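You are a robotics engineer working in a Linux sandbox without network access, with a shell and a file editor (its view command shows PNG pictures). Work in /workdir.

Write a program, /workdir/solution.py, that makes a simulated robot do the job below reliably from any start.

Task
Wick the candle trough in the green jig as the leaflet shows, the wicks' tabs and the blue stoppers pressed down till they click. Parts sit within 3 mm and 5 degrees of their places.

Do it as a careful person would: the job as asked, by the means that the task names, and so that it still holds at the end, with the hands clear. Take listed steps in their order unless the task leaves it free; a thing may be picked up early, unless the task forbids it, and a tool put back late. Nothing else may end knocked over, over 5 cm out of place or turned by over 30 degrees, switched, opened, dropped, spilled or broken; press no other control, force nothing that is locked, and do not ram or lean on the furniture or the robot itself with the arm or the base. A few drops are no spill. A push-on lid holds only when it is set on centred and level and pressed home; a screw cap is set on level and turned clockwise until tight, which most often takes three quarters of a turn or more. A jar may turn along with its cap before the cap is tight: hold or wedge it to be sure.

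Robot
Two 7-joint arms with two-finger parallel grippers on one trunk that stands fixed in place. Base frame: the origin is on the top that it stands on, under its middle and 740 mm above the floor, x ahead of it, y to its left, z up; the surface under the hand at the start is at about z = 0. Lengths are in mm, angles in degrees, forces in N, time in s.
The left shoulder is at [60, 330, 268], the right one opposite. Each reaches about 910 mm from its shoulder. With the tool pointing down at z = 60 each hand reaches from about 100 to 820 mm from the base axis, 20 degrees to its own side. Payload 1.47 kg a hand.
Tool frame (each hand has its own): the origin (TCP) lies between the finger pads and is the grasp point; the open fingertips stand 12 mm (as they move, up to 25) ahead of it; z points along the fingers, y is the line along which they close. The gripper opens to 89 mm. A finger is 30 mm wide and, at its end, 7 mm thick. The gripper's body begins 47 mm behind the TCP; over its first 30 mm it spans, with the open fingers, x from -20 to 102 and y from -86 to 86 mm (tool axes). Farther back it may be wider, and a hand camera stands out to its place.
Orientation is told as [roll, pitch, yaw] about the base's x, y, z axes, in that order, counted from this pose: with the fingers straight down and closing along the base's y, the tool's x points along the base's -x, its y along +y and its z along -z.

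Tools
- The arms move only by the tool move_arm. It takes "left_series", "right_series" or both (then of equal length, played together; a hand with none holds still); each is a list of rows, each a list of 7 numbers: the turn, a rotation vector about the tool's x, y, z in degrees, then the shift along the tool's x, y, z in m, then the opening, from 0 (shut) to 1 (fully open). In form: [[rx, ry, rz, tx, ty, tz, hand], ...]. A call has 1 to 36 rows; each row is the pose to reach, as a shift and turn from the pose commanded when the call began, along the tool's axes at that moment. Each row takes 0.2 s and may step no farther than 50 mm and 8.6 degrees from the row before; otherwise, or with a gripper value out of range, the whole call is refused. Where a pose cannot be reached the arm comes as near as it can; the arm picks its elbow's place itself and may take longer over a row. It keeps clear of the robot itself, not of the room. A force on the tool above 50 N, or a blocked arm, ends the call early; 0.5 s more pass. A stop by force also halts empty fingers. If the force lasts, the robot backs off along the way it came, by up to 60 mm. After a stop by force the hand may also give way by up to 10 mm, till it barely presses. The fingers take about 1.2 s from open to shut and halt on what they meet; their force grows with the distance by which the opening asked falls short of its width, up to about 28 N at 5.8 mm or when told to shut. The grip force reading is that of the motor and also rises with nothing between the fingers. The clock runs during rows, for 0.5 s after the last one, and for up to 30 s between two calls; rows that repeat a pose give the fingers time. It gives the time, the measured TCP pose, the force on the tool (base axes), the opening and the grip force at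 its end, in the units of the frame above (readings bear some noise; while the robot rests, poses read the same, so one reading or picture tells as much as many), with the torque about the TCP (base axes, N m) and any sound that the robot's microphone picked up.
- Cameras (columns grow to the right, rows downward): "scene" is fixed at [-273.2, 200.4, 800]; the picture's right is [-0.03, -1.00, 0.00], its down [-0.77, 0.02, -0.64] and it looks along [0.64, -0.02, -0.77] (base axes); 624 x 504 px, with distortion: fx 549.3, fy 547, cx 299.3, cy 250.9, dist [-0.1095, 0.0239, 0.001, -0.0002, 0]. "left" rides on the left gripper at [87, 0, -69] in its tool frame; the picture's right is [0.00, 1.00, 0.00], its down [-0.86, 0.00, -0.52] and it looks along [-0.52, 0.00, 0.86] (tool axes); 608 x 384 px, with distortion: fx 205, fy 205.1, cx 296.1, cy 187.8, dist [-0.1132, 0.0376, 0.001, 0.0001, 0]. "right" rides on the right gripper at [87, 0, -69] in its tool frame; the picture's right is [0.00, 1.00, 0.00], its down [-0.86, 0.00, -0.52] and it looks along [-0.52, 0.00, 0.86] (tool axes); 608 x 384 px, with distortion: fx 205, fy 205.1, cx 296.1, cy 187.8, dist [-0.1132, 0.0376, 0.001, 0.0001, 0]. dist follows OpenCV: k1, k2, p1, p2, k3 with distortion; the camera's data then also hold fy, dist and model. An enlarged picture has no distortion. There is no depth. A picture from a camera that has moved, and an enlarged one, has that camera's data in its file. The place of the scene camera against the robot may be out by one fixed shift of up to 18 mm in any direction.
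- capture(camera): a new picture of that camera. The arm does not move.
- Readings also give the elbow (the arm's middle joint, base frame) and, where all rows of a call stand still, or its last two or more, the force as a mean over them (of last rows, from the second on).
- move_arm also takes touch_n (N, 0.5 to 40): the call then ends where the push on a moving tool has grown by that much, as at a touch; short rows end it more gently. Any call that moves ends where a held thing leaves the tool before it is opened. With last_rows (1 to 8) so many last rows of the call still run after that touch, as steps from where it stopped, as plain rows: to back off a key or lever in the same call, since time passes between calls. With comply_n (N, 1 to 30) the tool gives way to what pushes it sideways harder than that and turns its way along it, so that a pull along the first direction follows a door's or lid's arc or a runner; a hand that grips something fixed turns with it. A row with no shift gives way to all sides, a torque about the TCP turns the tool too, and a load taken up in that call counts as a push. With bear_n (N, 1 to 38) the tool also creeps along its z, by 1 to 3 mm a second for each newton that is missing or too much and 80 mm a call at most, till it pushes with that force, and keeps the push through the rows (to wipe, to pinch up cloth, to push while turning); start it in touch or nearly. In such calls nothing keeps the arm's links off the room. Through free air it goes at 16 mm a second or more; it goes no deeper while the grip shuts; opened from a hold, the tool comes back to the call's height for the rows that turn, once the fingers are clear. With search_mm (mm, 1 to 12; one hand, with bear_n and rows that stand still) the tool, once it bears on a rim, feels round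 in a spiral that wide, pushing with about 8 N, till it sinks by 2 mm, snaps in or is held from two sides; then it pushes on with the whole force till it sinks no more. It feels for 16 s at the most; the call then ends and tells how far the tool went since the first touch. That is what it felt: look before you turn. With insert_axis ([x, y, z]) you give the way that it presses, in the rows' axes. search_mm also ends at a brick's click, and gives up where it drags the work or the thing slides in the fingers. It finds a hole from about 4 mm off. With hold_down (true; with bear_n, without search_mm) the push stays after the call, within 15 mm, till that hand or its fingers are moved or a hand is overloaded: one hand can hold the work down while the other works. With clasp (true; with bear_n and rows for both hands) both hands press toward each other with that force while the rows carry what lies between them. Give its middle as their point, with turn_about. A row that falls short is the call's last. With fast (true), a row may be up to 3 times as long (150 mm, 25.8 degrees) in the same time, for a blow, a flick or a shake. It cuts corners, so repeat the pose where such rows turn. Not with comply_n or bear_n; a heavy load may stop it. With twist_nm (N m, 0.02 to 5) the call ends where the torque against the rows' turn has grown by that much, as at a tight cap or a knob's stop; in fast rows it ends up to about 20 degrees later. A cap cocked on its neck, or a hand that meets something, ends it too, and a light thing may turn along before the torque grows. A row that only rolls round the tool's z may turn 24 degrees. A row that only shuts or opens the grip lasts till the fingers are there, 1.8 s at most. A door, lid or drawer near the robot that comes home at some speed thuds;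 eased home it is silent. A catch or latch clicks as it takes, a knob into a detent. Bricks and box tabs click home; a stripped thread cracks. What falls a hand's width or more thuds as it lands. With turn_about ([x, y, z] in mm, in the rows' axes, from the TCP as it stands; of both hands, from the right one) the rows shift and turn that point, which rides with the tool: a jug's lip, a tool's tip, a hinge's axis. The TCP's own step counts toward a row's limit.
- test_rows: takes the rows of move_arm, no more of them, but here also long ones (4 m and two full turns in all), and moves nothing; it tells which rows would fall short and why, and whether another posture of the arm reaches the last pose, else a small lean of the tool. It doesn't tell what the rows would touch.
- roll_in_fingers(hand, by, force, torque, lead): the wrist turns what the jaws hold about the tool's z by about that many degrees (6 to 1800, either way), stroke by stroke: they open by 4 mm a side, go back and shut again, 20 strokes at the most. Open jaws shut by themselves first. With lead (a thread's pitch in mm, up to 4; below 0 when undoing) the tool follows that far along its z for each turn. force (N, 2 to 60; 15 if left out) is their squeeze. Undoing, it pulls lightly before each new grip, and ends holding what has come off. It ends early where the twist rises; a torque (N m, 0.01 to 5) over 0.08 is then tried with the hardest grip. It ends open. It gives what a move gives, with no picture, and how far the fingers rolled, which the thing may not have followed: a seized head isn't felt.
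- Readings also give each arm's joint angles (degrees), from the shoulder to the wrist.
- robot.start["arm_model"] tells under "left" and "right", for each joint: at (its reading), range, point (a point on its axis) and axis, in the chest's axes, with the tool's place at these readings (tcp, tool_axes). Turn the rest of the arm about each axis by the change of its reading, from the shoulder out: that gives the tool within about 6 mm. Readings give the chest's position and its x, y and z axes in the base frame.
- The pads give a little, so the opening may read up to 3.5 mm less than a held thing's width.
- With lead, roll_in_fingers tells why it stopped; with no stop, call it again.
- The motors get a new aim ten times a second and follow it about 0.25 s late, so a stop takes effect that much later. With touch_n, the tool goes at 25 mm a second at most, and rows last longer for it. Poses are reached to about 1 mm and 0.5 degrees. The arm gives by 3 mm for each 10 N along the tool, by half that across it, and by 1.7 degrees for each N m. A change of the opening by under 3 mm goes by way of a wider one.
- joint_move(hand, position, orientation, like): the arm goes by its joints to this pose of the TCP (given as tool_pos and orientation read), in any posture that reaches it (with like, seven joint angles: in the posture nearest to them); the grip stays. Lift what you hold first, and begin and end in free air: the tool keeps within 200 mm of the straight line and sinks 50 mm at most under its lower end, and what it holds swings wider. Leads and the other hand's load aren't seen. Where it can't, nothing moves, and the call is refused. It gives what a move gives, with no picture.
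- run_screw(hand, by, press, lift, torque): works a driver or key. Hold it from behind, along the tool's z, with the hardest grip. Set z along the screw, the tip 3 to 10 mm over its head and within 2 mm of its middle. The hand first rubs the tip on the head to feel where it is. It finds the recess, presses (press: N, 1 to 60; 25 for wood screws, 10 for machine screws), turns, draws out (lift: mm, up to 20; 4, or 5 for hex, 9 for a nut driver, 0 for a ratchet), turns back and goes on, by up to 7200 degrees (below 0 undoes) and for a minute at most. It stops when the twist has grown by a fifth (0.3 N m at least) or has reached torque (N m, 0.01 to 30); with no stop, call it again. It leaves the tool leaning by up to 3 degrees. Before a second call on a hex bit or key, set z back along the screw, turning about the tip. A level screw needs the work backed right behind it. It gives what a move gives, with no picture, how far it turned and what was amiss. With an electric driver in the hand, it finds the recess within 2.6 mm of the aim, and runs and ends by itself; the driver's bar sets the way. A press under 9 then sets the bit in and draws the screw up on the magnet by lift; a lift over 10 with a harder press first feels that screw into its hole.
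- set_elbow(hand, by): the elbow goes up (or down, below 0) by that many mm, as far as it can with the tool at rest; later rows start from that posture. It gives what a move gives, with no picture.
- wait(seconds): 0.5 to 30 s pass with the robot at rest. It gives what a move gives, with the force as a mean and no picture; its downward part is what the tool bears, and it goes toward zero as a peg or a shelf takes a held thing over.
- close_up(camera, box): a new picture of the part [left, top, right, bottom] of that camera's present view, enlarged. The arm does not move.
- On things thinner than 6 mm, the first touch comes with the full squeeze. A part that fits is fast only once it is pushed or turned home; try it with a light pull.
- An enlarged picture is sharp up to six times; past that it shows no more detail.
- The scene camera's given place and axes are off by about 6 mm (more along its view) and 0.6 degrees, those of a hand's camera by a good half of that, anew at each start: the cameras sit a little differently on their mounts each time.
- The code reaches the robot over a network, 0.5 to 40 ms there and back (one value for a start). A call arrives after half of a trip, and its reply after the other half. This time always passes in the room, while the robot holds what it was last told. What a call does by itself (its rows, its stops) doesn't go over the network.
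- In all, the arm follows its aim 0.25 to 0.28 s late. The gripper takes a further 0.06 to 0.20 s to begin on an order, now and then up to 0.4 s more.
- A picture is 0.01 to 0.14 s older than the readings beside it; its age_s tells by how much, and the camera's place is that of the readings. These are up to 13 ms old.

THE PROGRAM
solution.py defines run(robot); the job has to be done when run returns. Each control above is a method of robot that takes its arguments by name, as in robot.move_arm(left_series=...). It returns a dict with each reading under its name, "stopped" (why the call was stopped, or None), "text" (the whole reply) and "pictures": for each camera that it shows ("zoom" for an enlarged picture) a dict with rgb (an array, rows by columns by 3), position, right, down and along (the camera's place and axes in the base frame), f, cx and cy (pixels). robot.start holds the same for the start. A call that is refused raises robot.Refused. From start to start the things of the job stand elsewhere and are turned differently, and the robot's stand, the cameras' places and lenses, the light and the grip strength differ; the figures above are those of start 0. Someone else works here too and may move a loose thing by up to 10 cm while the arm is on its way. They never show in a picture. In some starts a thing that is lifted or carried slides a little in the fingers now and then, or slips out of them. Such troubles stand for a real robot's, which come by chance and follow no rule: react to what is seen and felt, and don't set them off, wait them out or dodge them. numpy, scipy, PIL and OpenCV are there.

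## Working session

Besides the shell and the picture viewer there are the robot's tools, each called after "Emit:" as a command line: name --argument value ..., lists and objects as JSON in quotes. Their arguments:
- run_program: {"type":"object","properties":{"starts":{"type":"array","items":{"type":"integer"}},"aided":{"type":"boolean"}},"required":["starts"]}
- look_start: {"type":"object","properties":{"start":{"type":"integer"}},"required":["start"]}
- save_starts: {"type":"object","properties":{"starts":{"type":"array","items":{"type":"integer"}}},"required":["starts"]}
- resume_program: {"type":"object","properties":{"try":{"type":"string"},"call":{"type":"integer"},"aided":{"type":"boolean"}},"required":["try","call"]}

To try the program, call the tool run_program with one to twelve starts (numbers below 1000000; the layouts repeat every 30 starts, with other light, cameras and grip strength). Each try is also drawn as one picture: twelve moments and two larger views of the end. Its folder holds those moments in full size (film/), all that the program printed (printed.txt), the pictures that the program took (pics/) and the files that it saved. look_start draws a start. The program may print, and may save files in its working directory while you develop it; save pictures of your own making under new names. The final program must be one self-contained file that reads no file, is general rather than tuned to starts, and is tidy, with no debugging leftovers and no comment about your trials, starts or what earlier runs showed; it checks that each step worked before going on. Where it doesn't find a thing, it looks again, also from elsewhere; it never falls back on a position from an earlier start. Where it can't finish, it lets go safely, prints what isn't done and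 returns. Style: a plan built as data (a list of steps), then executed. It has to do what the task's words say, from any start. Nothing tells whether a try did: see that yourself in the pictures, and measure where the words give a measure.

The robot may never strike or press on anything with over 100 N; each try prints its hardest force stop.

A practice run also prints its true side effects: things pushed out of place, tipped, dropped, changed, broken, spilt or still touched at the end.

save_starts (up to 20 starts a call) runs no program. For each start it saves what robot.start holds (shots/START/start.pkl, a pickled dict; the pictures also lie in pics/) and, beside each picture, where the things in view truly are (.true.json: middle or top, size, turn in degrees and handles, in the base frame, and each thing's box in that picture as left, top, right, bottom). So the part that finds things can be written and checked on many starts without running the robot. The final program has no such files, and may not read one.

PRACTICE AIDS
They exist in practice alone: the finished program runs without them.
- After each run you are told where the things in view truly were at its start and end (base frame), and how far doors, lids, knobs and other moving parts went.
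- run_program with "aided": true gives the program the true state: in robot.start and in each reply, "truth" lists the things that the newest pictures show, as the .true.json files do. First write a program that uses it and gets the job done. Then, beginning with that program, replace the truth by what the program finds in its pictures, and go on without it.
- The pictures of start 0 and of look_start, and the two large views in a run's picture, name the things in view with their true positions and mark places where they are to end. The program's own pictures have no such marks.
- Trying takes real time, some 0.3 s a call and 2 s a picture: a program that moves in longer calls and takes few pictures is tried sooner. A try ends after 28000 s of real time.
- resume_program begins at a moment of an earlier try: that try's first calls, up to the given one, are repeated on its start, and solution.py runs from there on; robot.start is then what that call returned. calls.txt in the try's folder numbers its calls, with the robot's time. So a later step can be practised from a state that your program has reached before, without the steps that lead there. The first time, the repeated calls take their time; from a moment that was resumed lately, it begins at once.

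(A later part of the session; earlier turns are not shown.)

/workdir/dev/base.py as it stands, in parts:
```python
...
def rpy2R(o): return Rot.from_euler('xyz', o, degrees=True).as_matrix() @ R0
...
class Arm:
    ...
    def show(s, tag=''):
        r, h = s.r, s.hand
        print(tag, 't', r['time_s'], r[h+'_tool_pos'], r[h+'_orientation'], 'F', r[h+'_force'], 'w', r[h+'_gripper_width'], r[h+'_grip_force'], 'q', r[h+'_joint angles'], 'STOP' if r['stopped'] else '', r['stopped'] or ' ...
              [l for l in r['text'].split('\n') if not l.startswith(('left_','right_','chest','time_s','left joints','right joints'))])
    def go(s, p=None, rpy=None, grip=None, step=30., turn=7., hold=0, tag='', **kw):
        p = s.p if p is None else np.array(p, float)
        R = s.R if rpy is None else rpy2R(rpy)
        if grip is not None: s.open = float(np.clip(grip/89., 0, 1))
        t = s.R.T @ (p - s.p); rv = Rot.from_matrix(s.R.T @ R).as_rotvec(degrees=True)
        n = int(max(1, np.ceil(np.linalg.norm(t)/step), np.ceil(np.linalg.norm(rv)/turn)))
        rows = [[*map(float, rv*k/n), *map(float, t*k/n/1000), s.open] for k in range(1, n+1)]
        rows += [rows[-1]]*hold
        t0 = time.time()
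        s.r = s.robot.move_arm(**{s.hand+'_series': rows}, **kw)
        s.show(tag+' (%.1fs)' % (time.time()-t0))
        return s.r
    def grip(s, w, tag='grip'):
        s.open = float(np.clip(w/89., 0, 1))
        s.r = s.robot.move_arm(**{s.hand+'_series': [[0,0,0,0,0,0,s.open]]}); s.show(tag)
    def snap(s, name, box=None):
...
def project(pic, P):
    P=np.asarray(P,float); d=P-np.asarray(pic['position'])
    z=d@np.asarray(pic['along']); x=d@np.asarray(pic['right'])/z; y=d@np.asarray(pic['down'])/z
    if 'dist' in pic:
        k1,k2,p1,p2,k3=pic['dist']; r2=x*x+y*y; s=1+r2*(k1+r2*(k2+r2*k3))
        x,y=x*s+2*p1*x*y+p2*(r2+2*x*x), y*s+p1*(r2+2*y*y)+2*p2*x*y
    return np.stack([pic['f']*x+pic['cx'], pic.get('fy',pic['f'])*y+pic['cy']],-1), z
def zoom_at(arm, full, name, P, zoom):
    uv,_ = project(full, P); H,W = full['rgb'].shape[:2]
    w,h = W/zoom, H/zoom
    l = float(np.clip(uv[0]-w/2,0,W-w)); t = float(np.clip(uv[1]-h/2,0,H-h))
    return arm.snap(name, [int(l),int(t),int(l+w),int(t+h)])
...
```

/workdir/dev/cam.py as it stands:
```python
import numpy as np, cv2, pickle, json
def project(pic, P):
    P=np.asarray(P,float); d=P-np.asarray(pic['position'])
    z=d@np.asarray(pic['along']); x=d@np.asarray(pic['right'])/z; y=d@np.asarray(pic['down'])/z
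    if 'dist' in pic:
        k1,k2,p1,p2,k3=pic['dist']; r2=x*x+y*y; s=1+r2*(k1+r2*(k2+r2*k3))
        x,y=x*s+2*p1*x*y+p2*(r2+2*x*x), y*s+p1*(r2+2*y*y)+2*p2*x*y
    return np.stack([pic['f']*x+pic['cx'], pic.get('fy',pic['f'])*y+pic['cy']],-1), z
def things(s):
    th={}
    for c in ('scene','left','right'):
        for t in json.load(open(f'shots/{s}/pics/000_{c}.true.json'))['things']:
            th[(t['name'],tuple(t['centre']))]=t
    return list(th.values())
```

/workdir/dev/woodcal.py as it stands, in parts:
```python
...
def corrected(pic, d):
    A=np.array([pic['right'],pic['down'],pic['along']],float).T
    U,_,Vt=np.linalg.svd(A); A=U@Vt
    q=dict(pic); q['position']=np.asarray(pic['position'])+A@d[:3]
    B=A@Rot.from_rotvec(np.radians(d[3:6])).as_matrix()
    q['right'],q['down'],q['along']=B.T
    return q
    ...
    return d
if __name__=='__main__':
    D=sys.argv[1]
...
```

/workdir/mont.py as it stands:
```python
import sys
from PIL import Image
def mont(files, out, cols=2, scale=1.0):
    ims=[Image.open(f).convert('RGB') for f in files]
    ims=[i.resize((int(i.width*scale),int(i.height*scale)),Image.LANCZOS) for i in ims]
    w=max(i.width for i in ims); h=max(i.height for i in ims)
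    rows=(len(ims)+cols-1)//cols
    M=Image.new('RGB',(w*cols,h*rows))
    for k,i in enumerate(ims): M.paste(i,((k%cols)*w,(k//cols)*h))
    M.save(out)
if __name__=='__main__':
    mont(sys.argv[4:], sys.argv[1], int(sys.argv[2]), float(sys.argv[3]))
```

```bash
cd /workdir; sed -i "s/pic\['f'\]\*x+pic\['cx'\], pic.get('fy',pic\['f'\])\*y+pic\['cy'\]/pic['f']*x+pic['cx']-.5, pic.get('fy',pic['f'])*y+pic['cy']-.5/" dev/cam.py dev/base.py; python3 dev/woodcal.py runs/005_start5 | sed -n '10p;20p;30p'; python3 dev/perview.py runs/005_start5 | cut -c1-60
cat > dev/rect.py <<'EOF'
import sys; sys.path.insert(0,'dev')
from woodcal import *
def rect(pic,c,yaw,z,xr,yr,res,grid=10):
    a=np.radians(yaw); u=np.array([np.cos(a),np.sin(a),0]); v=np.array([-u[1],u[0],0])
    X,Y=np.meshgrid(np.arange(xr[0],xr[1],res),np.arange(yr[1],yr[0],-res))
    P=np.array([c[0],c[1],z])+X[...,None]*u+Y[...,None]*v
    uv,_=project(pic,P)
    return cv2.remap(pic['rgb'],uv[...,0].astype('f4'),uv[...,1].astype('f4'),cv2.INTER_CUBIC)
def unproject(pic,uv):
    return np.asarray(pic['along'])+np.asarray(pic['right'])*(uv[0]+.5-pic['cx'])/pic['f']+np.asarray(pic['down'])*(uv[1]+.5-pic['cy'])/pic['f']
def tri(obs):
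    A=np.zeros((3,3)); b=np.zeros(3); L=[]
    for pic,uv in obs:
        d=unproject(pic,uv); d/=np.linalg.norm(d); M=np.eye(3)-np.outer(d,d); A+=M; b+=M@pic['position']; L.append((M,pic['position']))
    P=np.linalg.solve(A,b); return P,[round(float(np.linalg.norm(M@(P-c))),2) for M,c in L]
def load(D,n): return corrected(pickle.load(open(f'{D}/{n}.pkl','rb')),np.load(D+'/cal.npy'))
EOF
python3 - <<'EOF'
import sys; sys.path.insert(0,'dev')
from rect import *
D='runs/005_start5'
p={n:load(D,n) for n in ['j0_1','j0_2','j6_1','j6_2','j1_1','j1_2','j3_1','j4_1','j4_2']}
# post top outer corners, from montage coordinates
A=tri([(p['j0_1'],(1013-608,180)),(p['j6_1'],(846-608,1803-1536)),(p['j3_1'],(955-608,1046-768)),(p['j4_1'],(945-608,1424-1152))]); print(A)
B=tri([(p['j0_1'],(947-608,353)),(p['j6_1'],(807-608,1604-1536)),(p['j3_1'],(808-608,1037-768)),(p['j4_1'],(828-608,1420-1152))]); print(B)
C=tri([(p['j0_2'],(1301-1216,79)),(p['j6_2'],(1660-1216,1881-1536)),(p['j4_2'],(1677-1216,1251-1152)),(p['j1_2'],(1362-1216,555-384))]); print(C)
Dd=tri([(p['j0_2'],(1354-1216,276)),(p['j6_2'],(1740-1216,1705-1536)),(p['j4_2'],(1460-1216,1231-1152))]); print(Dd)
c=(A[0]+B[0]+C[0]+Dd[0])/4; u=(A[0]+B[0]-C[0]-Dd[0])/2; print(c,np.linalg.norm(u),np.degrees(np.arctan2(u[1],u[0])),np.linalg.norm(A[0]-B[0]))
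E=tri([(p['j0_1'],(957-608,74)),(p['j1_1'],(946-608,452-384)),(p['j3_1'],(1004-608,957-768)),(p['j4_1'],(985-608,1312-1152))]); print(E)
u/=np.linalg.norm(u); print((E[0]-c)@u,np.cross(u,E[0]-c))
EOF
```

```text
0.8 [-0.916 -0.56   0.161 -0.446 -0.034 -0.275  0.   ] 36 0.938
0.8 [-0.882 -0.054 -0.791 -0.45  -0.035 -0.282  1.078] 36 0.94
0.8 [-0.771 -0.452  0.053 -0.45  -0.034 -0.316  0.   ] 36 0.933
j0_0.pkl [-0.21 -0.12] rot deg -0.017 scale*250 0.05 [299.7 
j0_f.pkl [-0.28 -0.1 ] rot deg -0.005 scale*250 -0.06 [299.7
j1_0.pkl [0.04 0.08] rot deg -0.021 scale*250 0.02 [187.3 34
j1_f.pkl [-0.2   0.09] rot deg -0.019 scale*250 -0.13 [187.2
j2_0.pkl [0.28 0.19] rot deg -0.007 scale*250 0.01 [267.6 20
j2_f.pkl [0.14 0.09] rot deg -0.004 scale*250 -0.04 [267.6 2
j3_0.pkl [0.16 0.31] rot deg 0.018 scale*250 0.15 [290.5 163
j3_f.pkl [0.14 0.11] rot deg -0.002 scale*250 0.09 [290.5 16
j4_0.pkl [0.18 0.21] rot deg 0.010 scale*250 0.07 [210.6  67
j4_f.pkl [ 0.17 -0.08] rot deg 0.006 scale*250 0.02 [210.6  
j5_0.pkl [0.06 0.04] rot deg 0.008 scale*250 0.09 [340.3 148
j5_f.pkl [0.13 0.02] rot deg -0.004 scale*250 -0.10 [340.3 1
j6_0.pkl [-0.16 -0.  ] rot deg -0.001 scale*250 0.03 [368.4 
j6_f.pkl [-0.03  0.03] rot deg 0.009 scale*250 -0.00 [368.4 
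j7_0.pkl [-0.01 -0.22] rot deg -0.005 scale*250 -0.13 [334.5
j7_f.pkl [ 0.14 -0.23] rot deg 0.007 scale*250 -0.23 [334.5 
j8_0.pkl [-0.37 -0.27] rot deg 0.010 scale*250 0.13 [400.9 2
j8_f.pkl [-0.19 -0.15] rot deg 0.017 scale*250 0.04 [400.9 2
(array([398.3557529 , 308.9952967 ,  67.54727353]), [0.26, 0.26, 0.11, 0.05])
(array([431.52924817, 275.20741507,  68.42669683]), [0.15, 0.19, 0.1, 0.2])
(array([220.88912683, 131.07319318,  67.32030141]), [0.23, 0.34, 0.3, 0.44])
(array([254.73278156,  97.35292344,  67.74134742]), [0.26, 0.31, 0.09])
[326.37672737 203.1572071   67.7589048 ] 251.03792383812865 45.12213003651988 47.35900251365687
(array([385.61387001, 326.58579344,  11.39203693]), [0.44, 0.46, 0.67, 0.27])
129.15799702984495 [-40.16647879  39.87991923  45.1147051 ]
```

```bash
cd /workdir; cat > dev/m1.py <<'EOF'
import sys; sys.path.insert(0,'dev')
from rect import *
def grid(im,xr,yr,res,step=5,label=''):
    im=im.copy()
    for x in range(int(np.ceil(xr[0]/step))*step,int(xr[1]),step):
        X=int(round((x-xr[0])/res)); 
        cv2.putText(im,str(x),(X-8,10),0,0.3,(255,255,0),1) if x%10==0 else None
        for y in range(int(np.ceil(yr[0]/step))*step,int(yr[1]),step):
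            Y=int(round((yr[1]-y)/res)); cv2.circle(im,(X,Y),1,(255,0,0) if x%10==0 and y%10==0 else (255,255,0),-1)
    for y in range(int(np.ceil(yr[0]/10))*10,int(yr[1]),10): cv2.putText(im,str(y),(0,int((yr[1]-y)/res)+3),0,0.3,(255,255,0),1)
    cv2.putText(im,label,(25,28),0,0.5,(255,255,255),1)
    return im
if __name__=='__main__':
    D='runs/005_start5'; c=(326.4,203.2); yaw=45.1
    xr,yr,res=(45,155),(-50,50),0.18
    rows=[]
    for z in (68,12):
        rows.append(np.hstack([grid(rect(load(D,n),c,yaw,z,xr,yr,res),xr,yr,res,label=n+' z%d'%z) for n in ('j0_1','j6_1','j3_1')]))
    rows.append(np.hstack([grid(rect(load(D,n),c,yaw,z,xr,yr,res),xr,yr,res,label=n+' z%d'%z) for n,z in (('j0_1',22),('j6_1',22),('j1_1',4))]))
    cv2.imwrite('v/a.png',np.vstack(rows)[:,:,::-1])
EOF
python3 dev/m1.py
```

```text
(no output)
```

View /workdir/v/a.png

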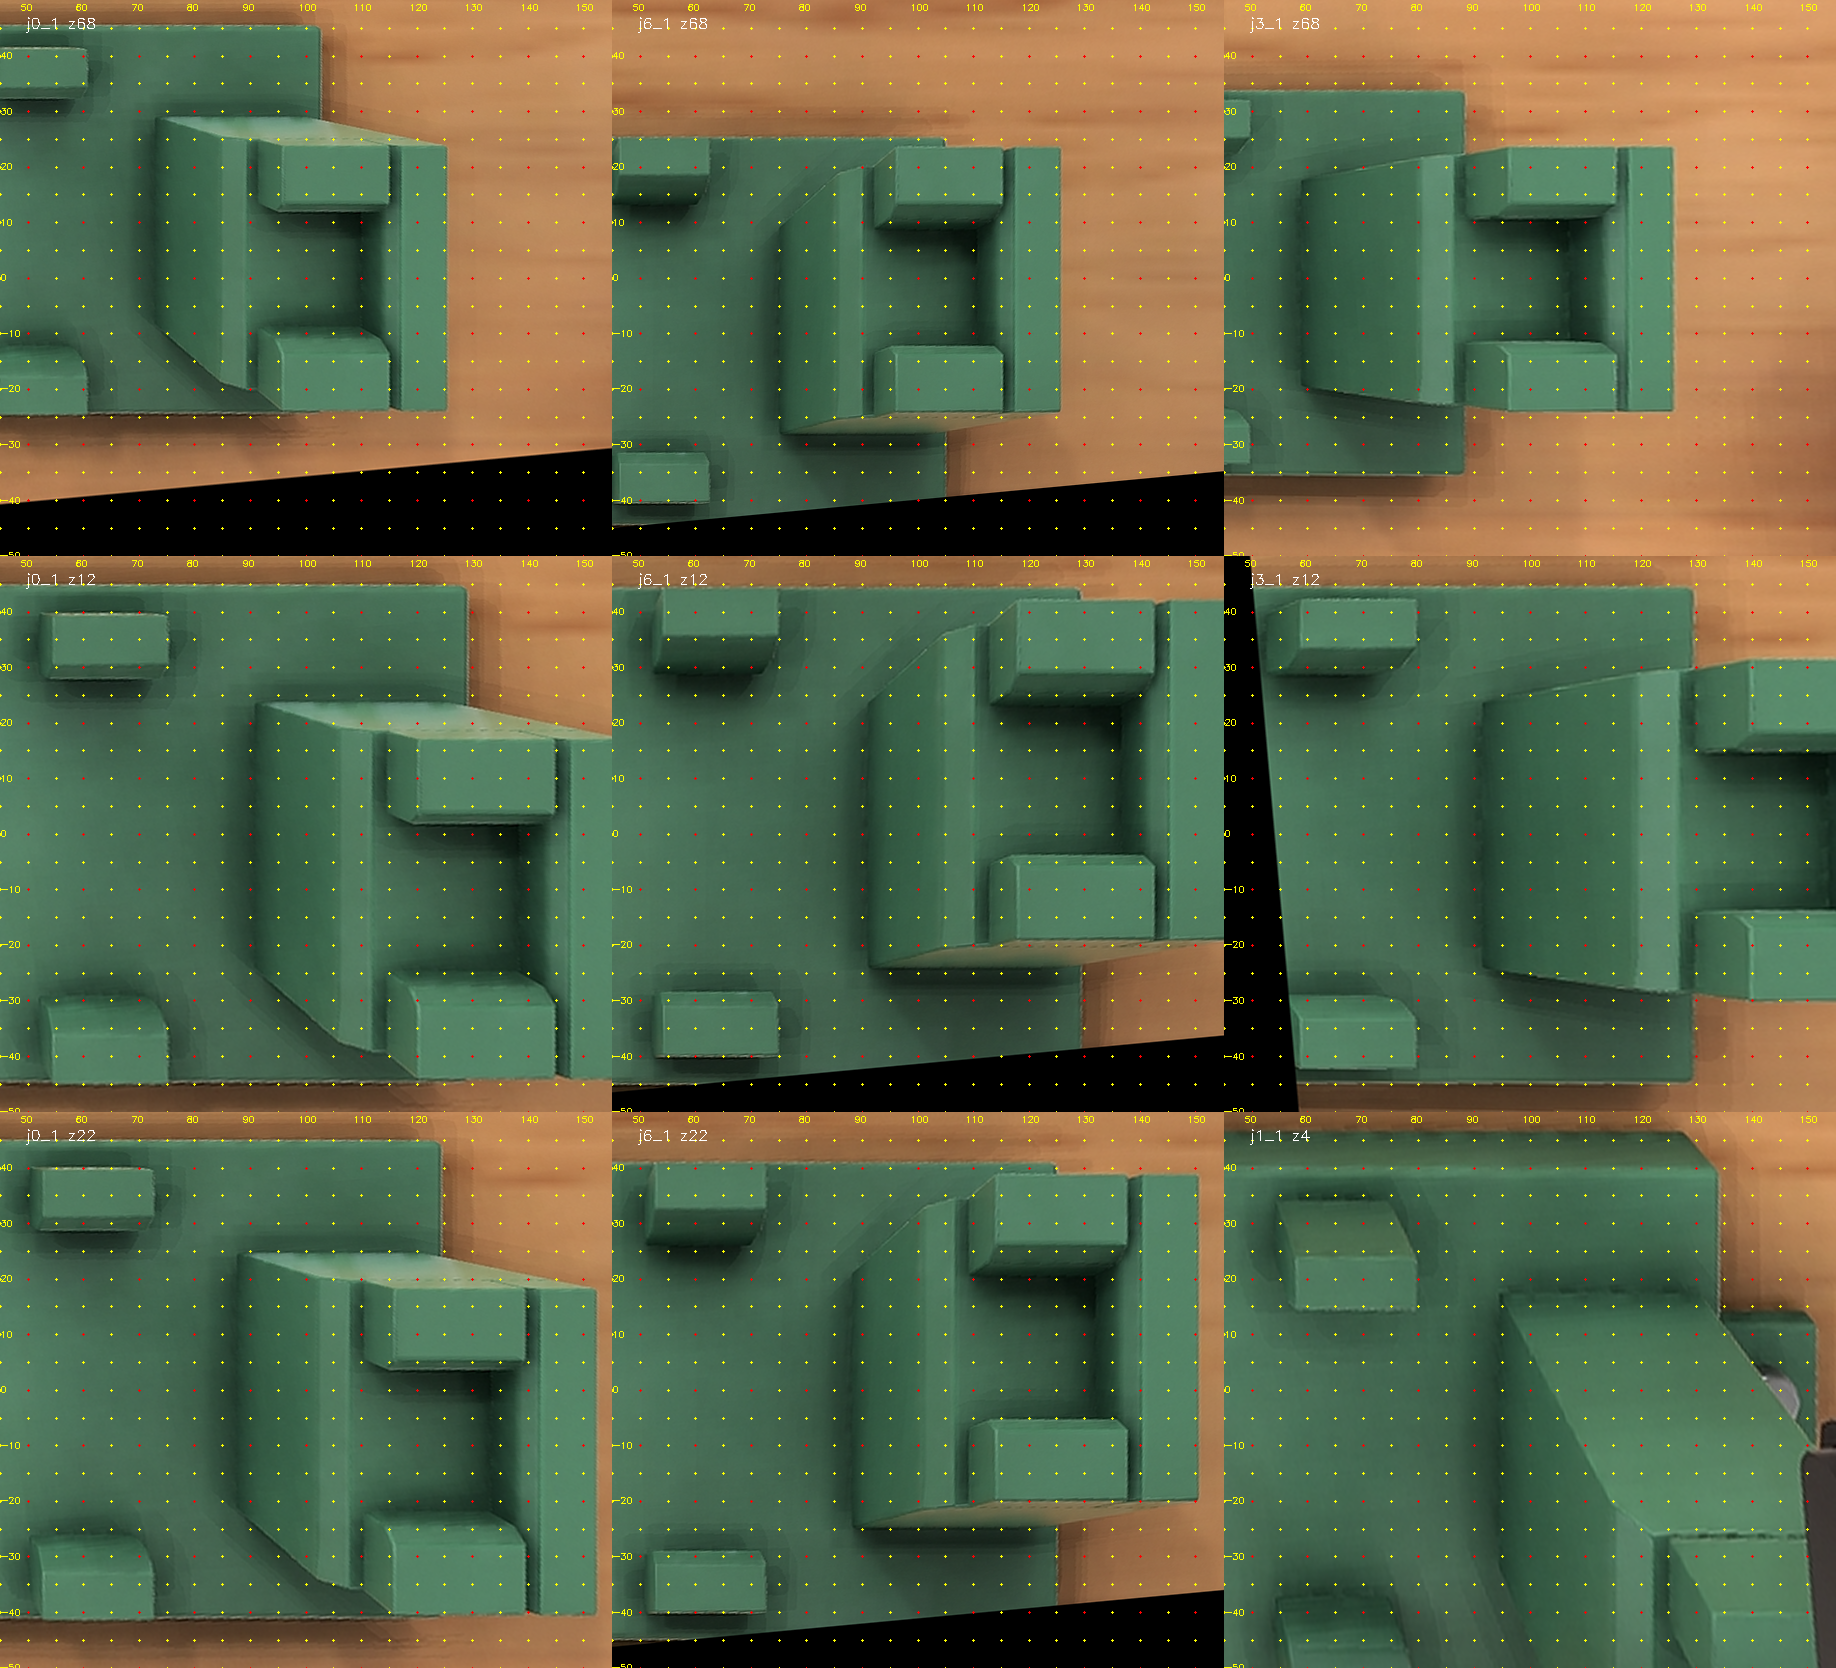

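```bash
cd /workdir; cat >> dev/base.py <<'EOF'
class Kin:
    def __init__(s, start, hand):
        m = start['arm_model'][hand]; c = np.array([0,0,268.])
        s.at = np.array(m['at']); s.lim = np.array(m['range']); s.pt = np.array(m['point'])+c
        s.ax = np.array(m['axis']); s.ax /= np.linalg.norm(s.ax,axis=1)[:,None]
        s.tcp = np.array(m['tcp'])+c; s.R = np.array(m['tool_axes']).T
    def fk(s, q):
        q = np.atleast_2d(q); n = len(q); R = np.tile(np.eye(3),(n,1,1)); t = np.zeros((n,3)); P=[];A=[]
        for j in range(7):
            P.append(R@s.pt[j]+t); A.append(R@s.ax[j])
            Rj = Rot.from_rotvec(np.radians(q[:,j]-s.at[j])[:,None]*s.ax[j]).as_matrix()
            R = R@Rj; t = P[-1]-R@s.pt[j]
        return R@s.tcp+t, R@s.R, np.stack(P,1), np.stack(A,1)
    def ik(s, p, R, q):
        q = np.array(np.atleast_2d(q),float)
        for it in range(40):
            tp,tR,P,A = s.fk(q)
            e = np.hstack([(p-tp)/300, Rot.from_matrix(R@tR.transpose(0,2,1)).as_rotvec()])
            J = np.concatenate([np.cross(A,tp[:,None]-P)/300, A],2).transpose(0,2,1)
            dq = (J.transpose(0,2,1)@np.linalg.solve(J@J.transpose(0,2,1)+np.eye(6)*1e-3,e[...,None]))[...,0]
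            dq *= np.minimum(1,0.5/(abs(dq).max(1,keepdims=True)+1e-9))
            q = np.clip(q+np.degrees(dq), s.lim[:,0], s.lim[:,1])
        return q, np.linalg.norm(e,axis=1)<2e-3
def jgo(arm, p, rpy):
    k = Kin(arm.robot.start0, arm.hand); q0 = np.array(arm.r[arm.hand+'_joint angles'])
    rng = np.random.default_rng(0)
    q,ok = k.ik(np.array(p,float), rpy2R(rpy), q0+rng.normal(0,40,(200,7)))
    c = abs(q[:,2])+abs(q[:,4])+0.3*abs(q-q0).sum(1)+1e4*~ok+5*np.maximum(0,15-np.minimum(q-k.lim[:,0],k.lim[:,1]-q)).sum(1)
    b = q[c.argmin()]
    arm.r = arm.robot.joint_move(hand=arm.hand, position=[float(v) for v in p], orientation=[float(v) for v in rpy], like=[float(v) for v in b]); arm.show('jgo %s'%np.round(b))
def fine(arm, p, rpy, n=4, tol=0.45):
    for i in range(n):
        if np.linalg.norm(arm.p-p)<tol: break
        arm.go(p, rpy, hold=1, tag=' fine')
EOF
cat > dev/e3.py <<'EOF'
def run(robot):
    robot.start0 = robot.start
    L = Arm(robot, 'left'); Rr = Arm(robot,'right')
    J = np.array([326.4,203.2,0]); yaw = 45.1; u = np.array([np.cos(np.radians(yaw)), np.sin(np.radians(yaw)), 0])
    Z = np.array([0,0,1.])
    def pic(name, P, z=4):
        f = L.snap(name+'_f'); zoom_at(L, f, name+'_z', P, z)
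    def scene(name, P, z=6):
        S = Arm(robot,'left'); S.hand='left'
        uv,_ = project(robot.start['pictures']['scene'], P); w,h = 624/z,504/z
        r = robot.close_up(camera='scene', box=[int(uv[0]-w/2),int(uv[1]-h/2),int(uv[0]+w/2),int(uv[1]+h/2)])
        cv2.imwrite(name+'.png', r['pictures']['zoom']['rgb'][:,:,::-1]); pickle.dump(r['pictures']['zoom'],open(name+'.pkl','wb'))
        return r
    T = np.array([606,388,0.])
    jgo(L, T+Z*150, [0,0,30]); L.go(T+Z*42,[0,0,30],grip=80); fine(L,T+Z*42,[0,0,30]); L.grip(0)
    L.go(T+Z*150); pic('th', L.p-Z*20, 2)
    jgo(L, J+Z*150, [0,0,yaw]); L.go(J+Z*115,[0,0,yaw]); fine(L,J+Z*115,[0,0,yaw]); pic('th2', J+Z*80, 2)
    L.go(J+Z*45,[0,0,yaw],step=5,touch_n=8,tag='down'); L.grip(80); L.go(J+Z*200); pic('tp', J+Z*20, 2.2)
    W = np.array([231,-12,0.])
    jgo(L, W+Z*200, [0,0,56]); L.go(W+Z*140,[0,0,56],grip=30); fine(L,W+Z*140,[0,0,56]); pic('w0', W+Z*80,3)
    L.go(W+Z*100,[0,0,56]); fine(L,W+Z*100,[0,0,56]); pic('w1', W+Z*60,3); L.grip(0); pic('w2', W+Z*60,3)
    L.go(W+Z*200); pic('w3', L.p-Z*60,3)
    jgo(L, J+Z*200, [0,0,yaw]); L.go(J+Z*120,[0,0,yaw]); fine(L,J+Z*120,[0,0,yaw]); pic('w4', J+Z*20,6)
    for i in range(8):
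        L.go(L.p*[0,0,1]+J-Z*2,[0,0,yaw],hold=2,touch_n=25,tag='press')
        if L.r['stopped']: break
    pic('w5', J+Z*20,6)
EOF
cat dev/base.py dev/e3.py > solution.py
```

```text
(no output)
```

Emit:
run_program --starts '[5]' --aided true

```text
start 5: the program ran to its end; ended at 52 s after 60 calls; force stops 0; side effects: wk wick1 is still touched; picture: runs/006_start5/film.png
truly, at the start (base frame, mm): candle trough middle [606.0, 388.0, 23.0], turned -150.0 degrees; centring bar middle [354.0, 448.0, 16.0], turned -136.0 degrees; trough wick middle [255.0, 25.0, 51.0], turned -124.0 degrees; wick stopper middle [148.0, 216.0, 18.0], turned -112.0 degrees; trough wick middle [231.0, -12.0, 51.0], turned -124.0 degrees; wick stopper middle [130.0, 175.0, 18.0], turned -112.0 degrees; trough wick middle [206.0, -50.0, 51.0], turned -124.0 degrees; wick stopper middle [112.0, 134.0, 18.0], turned -112.0 degrees; leaflet middle [610.0, 29.0, 133.0], turned -132.0 degrees; bar rest middle [345.0, 458.0, 6.0], turned -136.0 degrees; wick holder middle [231.0, -12.0, 7.0], turned -124.0 degrees; stopper holder middle [130.0, 175.0, 7.0], turned -114.0 degrees
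truly, at the end (base frame, mm): candle trough middle [326.0, 203.0, 35.0], turned -135.0 degrees; centring bar middle [354.0, 448.0, 16.0], turned -136.0 degrees; trough wick middle [255.0, 26.0, 51.0], turned -124.0 degrees; wick stopper middle [148.0, 216.0, 18.0], turned -112.0 degrees; trough wick middle [326.0, 203.0, 62.0], turned -134.0 degrees; wick stopper middle [130.0, 175.0, 18.0], turned -112.0 degrees; trough wick middle [205.0, -49.0, 51.0], turned -124.0 degrees; wick stopper middle [112.0, 134.0, 18.0], turned -112.0 degrees; leaflet middle [610.0, 29.0, 133.0], turned -132.0 degrees; stopper holder middle [130.0, 175.0, 7.0], turned -114.0 degrees; wick holder middle [230.0, -12.0, 7.0], turned -124.0 degrees; bar rest middle [345.0, 458.0, 6.0], turned -136.0 degrees
61.7, -4.2, 1.8, 145.0, 0.1, 39.4, -60.6]   []
snap w1_f 0.7s taken
snap w1_z 0.5s 2.86 times; it has an f, cx and cy of its own
grip t 36.5 [230.8, -11.7, 100.4] [0.2, -0.2, 56.0] F [0.0, -0.2, -0.2] w 2.2 18.0 q [61.7, -4.2, 1.8, 145.0, 0.1, 39.4, -60.6]   []
snap w2_f 0.6s taken
snap w2_z 0.5s 2.86 times; it has an f, cx and cy of its own
 (1.1s) t 37.9 [230.2, -12.0, 198.9] [0.2, -0.2, 56.0] F [-0.2, 0.2, -0.8] w 2.2 17.4 q [61.0, -14.6, 2.4, 137.1, 0.6, 57.8, -60.9]   []
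snap w3_f 1.1s taken
snap w3_z 0.5s 2.88 times; it has an f, cx and cy of its own
jgo [  26.  -34.   -1.  152.   -0.   62. -109.] t 40.0 [325.9, 203.5, 199.3] [0.2, 0.2, 45.4] F [-0.2, 0.3, 0.6] w 2.2 17.8 q [26.7, -33.6, -1.3, 152.0, -0.7, 61.9, -108.6]   []
 (0.9s) t 41.1 [327.7, 203.7, 120.4] [0.0, -0.3, 44.8] F [0.0, -0.2, -0.1] w 2.2 18.0 q [27.0, -25.1, -1.6, 160.3, -1.4, 44.7, -108.7]   []
 fine (0.7s) t 42.0 [325.9, 203.0, 120.0] [-0.4, -0.1, 44.9] F [0.0, -0.1, -0.2] w 2.2 17.7 q [27.2, -25.7, -1.8, 160.9, -1.0, 44.3, -108.9]   []
 fine (0.7s) t 42.9 [326.1, 203.0, 119.9] [0.2, 0.2, 45.4] F [-0.5, -0.7, 0.6] w 2.2 16.9 q [27.1, -25.0, -1.7, 160.2, -0.9, 45.0, -108.4]   []
snap w4_f 0.9s taken
snap w4_z 0.6s 5.93 times; it has an f, cx and cy of its own
press (0.8s) t 44.1 [326.9, 203.4, 117.8] [0.2, 0.2, 44.9] F [0.4, -0.2, -0.5] w 2.2 17.4 q [27.1, -24.5, -1.9, 160.3, -1.0, 44.5, -109.0]   []
press (0.9s) t 45.3 [326.5, 202.9, 116.5] [0.0, -0.3, 44.9] F [1.0, 0.1, -0.5] w 2.2 17.3 q [27.1, -24.7, -1.5, 160.8, -1.3, 43.8, -108.4]   []
press (0.9s) t 46.4 [326.3, 203.2, 114.5] [-0.3, 0.2, 45.4] F [0.8, 0.3, 0.0] w 2.2 17.2 q [27.1, -24.5, -2.0, 161.0, -0.8, 43.2, -108.7]   []
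press (1.0s) t 47.5 [326.6, 203.1, 112.5] [0.2, -0.1, 44.9] F [-0.1, 0.5, 0.7] w 2.2 17.1 q [27.1, -23.8, -1.7, 160.8, -1.2, 43.1, -108.7]   []
press (0.9s) t 48.6 [326.7, 203.1, 111.4] [0.1, -0.1, 45.5] F [0.7, 2.3, 2.5] w 2.2 17.9 q [27.0, -23.6, -1.6, 160.9, -1.2, 42.8, -108.1]   ['heard: snap']
press (1.2s) t 49.7 [326.6, 203.2, 111.4] [-0.3, -0.1, 45.0] F [0.4, 2.9, 6.9] w 2.2 17.4 q [27.1, -24.0, -1.8, 161.3, -1.1, 42.4, -108.7]   []
press (0.9s) t 50.8 [327.0, 203.1, 111.4] [-0.1, 0.1, 45.1] F [-1.4, 4.5, 11.8] w 2.2 17.7 q [27.2, -23.7, -2.0, 161.0, -0.9, 42.6, -108.9]   []
press (1.0s) t 52.0 [327.0, 203.1, 111.3] [-0.2, 0.1, 45.1] F [-0.9, 4.0, 14.2] w 2.2 17.3 q [27.2, -23.8, -2.0, 161.2, -0.9, 42.5, -108.9]   []
snap w5_f 0.7s taken
snap w5_z 0.6s 5.94 times; it has an f, cx and cy of its own
```

```bash
cd /workdir; d=$(ls -d runs/* | tail -1); echo $d; grep -v ^snap $d/printed.txt | sed 's/ q \[[^]]*\]//' | cut -c1-330; tail -3 $d/calls.txt; python3 mont.py v/a.png 3 1 $d/{th,th2,tp,w0,w1,w2,w3,w4,w5}_z.png
```

```text
runs/006_start5
jgo [  -5.   19.   -2.  105.    1.   55. -157.] t 2.2 [606.4, 388.2, 149.8] [0.3, 0.2, 29.9] F [-1.2, 0.7, -0.1] w 88.5 0.0   []
 (0.5s) t 3.5 [606.7, 386.9, 43.0] [-0.3, 0.0, 30.0] F [-1.6, 0.4, 0.3] w 80.2 0.1   []
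 fine (0.4s) t 4.4 [605.5, 387.9, 41.3] [-0.3, 0.0, 30.0] F [0.0, -0.9, -0.1] w 80.2 0.1   []
 fine (0.4s) t 5.3 [606.3, 388.6, 42.4] [0.2, -0.1, 30.0] F [0.3, -0.1, 0.0] w 80.2 0.1   []
 fine (0.8s) t 6.2 [605.4, 388.3, 41.3] [0.2, 0.0, 30.0] F [0.0, 0.2, 0.7] w 80.2 0.0   []
 fine (0.4s) t 7.1 [606.2, 387.7, 42.7] [-0.3, 0.0, 30.0] F [-0.6, 0.4, 0.9] w 80.2 0.0   []
grip t 9.0 [606.2, 387.9, 42.6] [-0.2, 0.0, 30.0] F [-0.2, 0.0, 1.9] w 56.3 21.1   []
 (1.0s) t 10.3 [604.6, 387.3, 149.4] [-0.2, 0.1, 30.0] F [-1.0, 0.4, -3.7] w 56.3 21.1   []
jgo [  25.  -29.    1.  158.    0.   51. -110.] t 12.3 [325.6, 202.9, 149.1] [0.1, 0.1, 45.2] F [0.4, 0.6, -2.2] w 56.3 20.5   []
 (0.7s) t 13.2 [326.8, 203.9, 116.0] [0.0, 0.1, 45.2] F [0.2, 0.5, -2.5] w 56.3 20.9   []
 fine (0.6s) t 14.1 [327.5, 202.6, 115.4] [-0.2, -0.2, 44.9] F [0.7, 1.0, -2.4] w 56.3 20.7   []
 fine (0.6s) t 15.0 [325.6, 203.3, 115.1] [-0.1, -0.2, 44.9] F [0.0, -0.5, -2.9] w 56.3 20.2   []
 fine (0.7s) t 15.9 [325.8, 203.3, 114.4] [0.1, 0.3, 45.4] F [0.1, -0.1, -2.4] w 56.3 20.7   []
 fine (1.0s) t 16.9 [327.0, 203.5, 115.0] [-0.1, -0.2, 44.9] F [0.3, -0.3, -2.8] w 56.3 20.6   []
down (2.5s) t 20.4 [326.3, 202.6, 54.4] [0.0, -0.1, 45.0] F [1.4, 0.5, -3.1] w 56.3 20.8 STOP stopped in row 15 (left hand): the force on the tool changed by as much as was asked; the commanded pose now lies on the row's line, as far along as the tool got ["stopped in row 15 (left hand): the force on the tool changed by as much 
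grip t 21.7 [326.3, 202.6, 54.4] [0.0, -0.1, 45.0] F [-1.0, -0.3, 0.4] w 79.7 0.1   []
 (1.0s) t 23.3 [326.9, 204.2, 200.1] [-0.1, -0.1, 44.9] F [0.2, 1.5, -0.6] w 79.7 0.0   []
jgo [ 64. -15.  -1. 137.  -0.  58. -60.] t 25.4 [230.8, -12.5, 199.8] [-0.2, 0.0, 56.0] F [-0.1, -0.3, -0.2] w 79.7 0.1   []
 (0.6s) t 26.8 [230.5, -12.2, 140.4] [-0.1, -0.1, 56.0] F [-0.3, -0.3, -0.4] w 29.9 0.1   []
 fine (0.7s) t 27.7 [231.8, -11.6, 139.1] [0.2, 0.4, 56.0] F [-0.4, 0.6, 0.2] w 29.9 0.0   []
 fine (0.4s) t 28.6 [230.7, -11.8, 140.3] [0.3, -0.4, 56.0] F [0.1, -0.2, -0.4] w 29.9 0.0   []
 fine (0.4s) t 29.5 [230.9, -12.0, 140.5] [-0.1, -0.1, 56.0] F [-0.2, -0.2, 0.2] w 29.9 0.1   []
 fine (0.4s) t 30.4 [230.9, -12.0, 140.4] [-0.1, -0.1, 56.0] F [-0.1, -0.1, -0.2] w 29.9 0.1   []
 (0.4s) t 31.4 [231.1, -12.6, 99.2] [0.2, 0.5, 56.0] F [0.0, 0.3, 0.2] w 29.9 0.1   []
 fine (0.4s) t 32.4 [230.5, -11.5, 100.4] [-0.2, 0.1, 56.0] F [0.7, 0.1, 0.8] w 29.9 0.0   []
 fine (0.7s) t 33.3 [232.3, -12.4, 100.5] [0.2, -0.2, 56.0] F [0.0, -0.4, -0.7] w 29.9 0.1   []
 fine (0.4s) t 34.2 [230.8, -11.7, 99.3] [-0.2, 0.1, 56.0] F [0.3, 0.7, 0.0] w 29.9 0.1   []
 fine (0.4s) t 35.1 [230.9, -11.8, 100.5] [0.2, -0.2, 56.0] F [0.4, 0.3, 0.1] w 29.9 0.0   []
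grip t 36.5 [230.8, -11.7, 100.4] [0.2, -0.2, 56.0] F [0.0, -0.2, -0.2] w 2.2 18.0   []
 (1.1s) t 37.9 [230.2, -12.0, 198.9] [0.2, -0.2, 56.0] F [-0.2, 0.2, -0.8] w 2.2 17.4   []
jgo [  26.  -34.   -1.  152.   -0.   62. -109.] t 40.0 [325.9, 203.5, 199.3] [0.2, 0.2, 45.4] F [-0.2, 0.3, 0.6] w 2.2 17.8   []
 (0.9s) t 41.1 [327.7, 203.7, 120.4] [0.0, -0.3, 44.8] F [0.0, -0.2, -0.1] w 2.2 18.0   []
 fine (0.7s) t 42.0 [325.9, 203.0, 120.0] [-0.4, -0.1, 44.9] F [0.0, -0.1, -0.2] w 2.2 17.7   []
 fine (0.7s) t 42.9 [326.1, 203.0, 119.9] [0.2, 0.2, 45.4] F [-0.5, -0.7, 0.6] w 2.2 16.9   []
press (0.8s) t 44.1 [326.9, 203.4, 117.8] [0.2, 0.2, 44.9] F [0.4, -0.2, -0.5] w 2.2 17.4   []
press (0.9s) t 45.3 [326.5, 202.9, 116.5] [0.0, -0.3, 44.9] F [1.0, 0.1, -0.5] w 2.2 17.3   []
press (0.9s) t 46.4 [326.3, 203.2, 114.5] [-0.3, 0.2, 45.4] F [0.8, 0.3, 0.0] w 2.2 17.2   []
press (1.0s) t 47.5 [326.6, 203.1, 112.5] [0.2, -0.1, 44.9] F [-0.1, 0.5, 0.7] w 2.2 17.1   []
press (0.9s) t 48.6 [326.7, 203.1, 111.4] [0.1, -0.1, 45.5] F [0.7, 2.3, 2.5] w 2.2 17.9   ['heard: snap']
press (1.2s) t 49.7 [326.6, 203.2, 111.4] [-0.3, -0.1, 45.0] F [0.4, 2.9, 6.9] w 2.2 17.4   []
press (0.9s) t 50.8 [327.0, 203.1, 111.4] [-0.1, 0.1, 45.1] F [-1.4, 4.5, 11.8] w 2.2 17.7   []
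press (1.0s) t 52.0 [327.0, 203.1, 111.3] [-0.2, 0.1, 45.1] F [-0.9, 4.0, 14.2] w 2.2 17.3   []
58 52.0 s move_arm
59 52.0 s capture
60 52.0 s close_up
```

View /workdir/v/a.png

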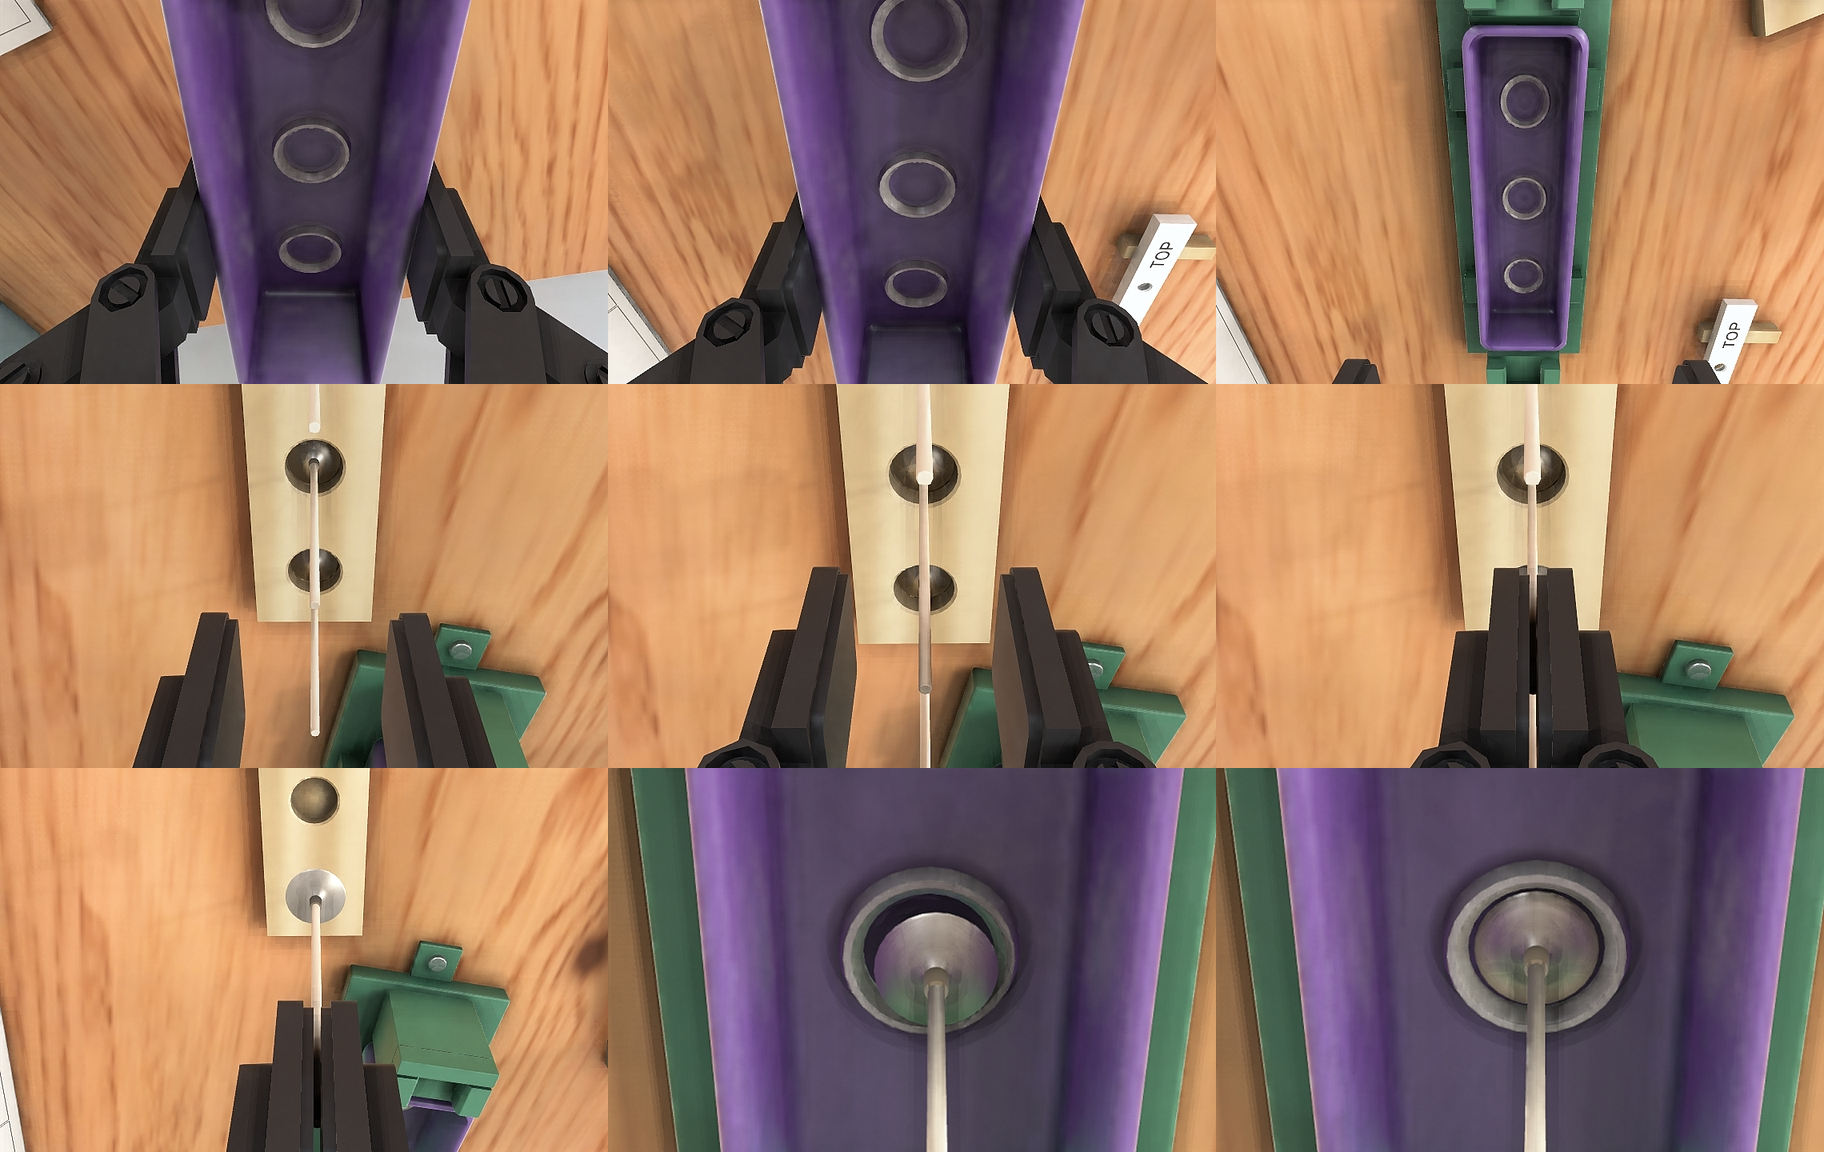

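```bash
cd /workdir; python3 - <<'EOF'
s=open('dev/base.py').read()
s=s.replace("""        s.n = 0
""","""        s.cp, s.cR = s.p, s.R
""")
s=s.replace("""        p = s.p if p is None else np.array(p, float)
        R = s.R if rpy is None else rpy2R(rpy)""","""        p = s.cp if p is None else np.array(p, float)
        R = s.cR if rpy is None else rpy2R(rpy)""")
s=s.replace("t = s.R.T @ (p - s.p); rv = Rot.from_matrix(s.R.T @ R)","t = s.cR.T @ (p - s.cp); rv = Rot.from_matrix(s.cR.T @ R)")
s=s.replace("""        s.show(tag+' (%.1fs)' % (time.time()-t0))
""","""        if s.r['stopped']:
            d = p-s.cp; k = (s.p-s.cp)@d/(d@d+1e-9); s.cp = s.cp+k*d
        else: s.cp, s.cR = p, R
        s.show(tag+' err %s' % np.round(s.p-s.cp,1))
""")
s=s.replace("arm.show('jgo %s'%np.round(b))","arm.cp, arm.cR = np.array(p,float), rpy2R(rpy); arm.show('jgo err %s'%np.round(arm.p-arm.cp,1))")
s=s.replace("'STOP' if r['stopped'] else '', r['stopped'] or '',","'STOP' if r['stopped'] else '',")
s+='''
Z = np.array([0,0,1.])
def pic(L, name, P, z=4):
    f = L.snap(name+'_f'); zoom_at(L, f, name+'_z', P, z)
def scene(robot, name, P, z=6):
    uv,_ = project(robot.start0['pictures']['scene'], P); w,h = 624/z,504/z
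    l = int(np.clip(uv[0]-w/2,0,624-w)); t = int(np.clip(uv[1]-h/2,0,504-h))
    r = robot.close_up(camera='scene', box=[l,t,int(l+w),int(t+h)])
    cv2.imwrite(name+'.png', r['pictures']['zoom']['rgb'][:,:,::-1]); pickle.dump(r['pictures']['zoom'],open(name+'.pkl','wb'))
    return r
'''
open('dev/base.py','w').write(s)
EOF
cat > dev/e4.py <<'EOF'
def run(robot):
    print(list(robot.start))
    robot.start0 = pickle.load(open('/workdir/shots/5/start.pkl','rb'))
    L = Arm(robot, 'left'); Rr = Arm(robot,'right')
    J = np.array([326.4,203.2,0]); yaw = 45.1; u = np.array([np.cos(np.radians(yaw)), np.sin(np.radians(yaw)), 0])
    L.grip(30); L.cp=L.p-Z*4; L.go(L.p+Z*100)
    for W,k in (([255,25.5,0],1),([205.5,-49.5,0],-1)):
        W=np.array(W,float); S=J+u*50*k
        jgo(L, W+Z*200, [0,0,56]); L.go(W+Z*100); L.grip(0); L.go(W+Z*230)
        jgo(L, S+Z*230, [0,0,yaw]); L.go(S+Z*120); pic(L,'w%d'%k, S+Z*20,6)
        L.go(S+Z*105,step=1,touch_n=8,tag='press'); L.grip(30); L.go(S+Z*230)
    pic(L,'wa',J+Z*60,2)
    B = np.array([354,448,0.])
    jgo(L, B+Z*150, [0,0,44]); L.go(B+Z*33,grip=45); L.grip(0); L.go(B+Z*150); pic(L,'bh',L.p-Z*17,2)
    jgo(L, [330,300,300], [0,0,44]); jgo(L, [330,300,350], [-70,0,44]); scene(robot,'bu',L.p,4)
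    jgo(L, [330,300,350], [-130,0,44]); scene(robot,'bu2',L.p,6);  jgo(L, [330,300,350], [-70,0,44]);jgo(L, [330,300,300], [0,0,44])
EOF
cat dev/base.py dev/e4.py > solution.py
```

```text
(no output)
```

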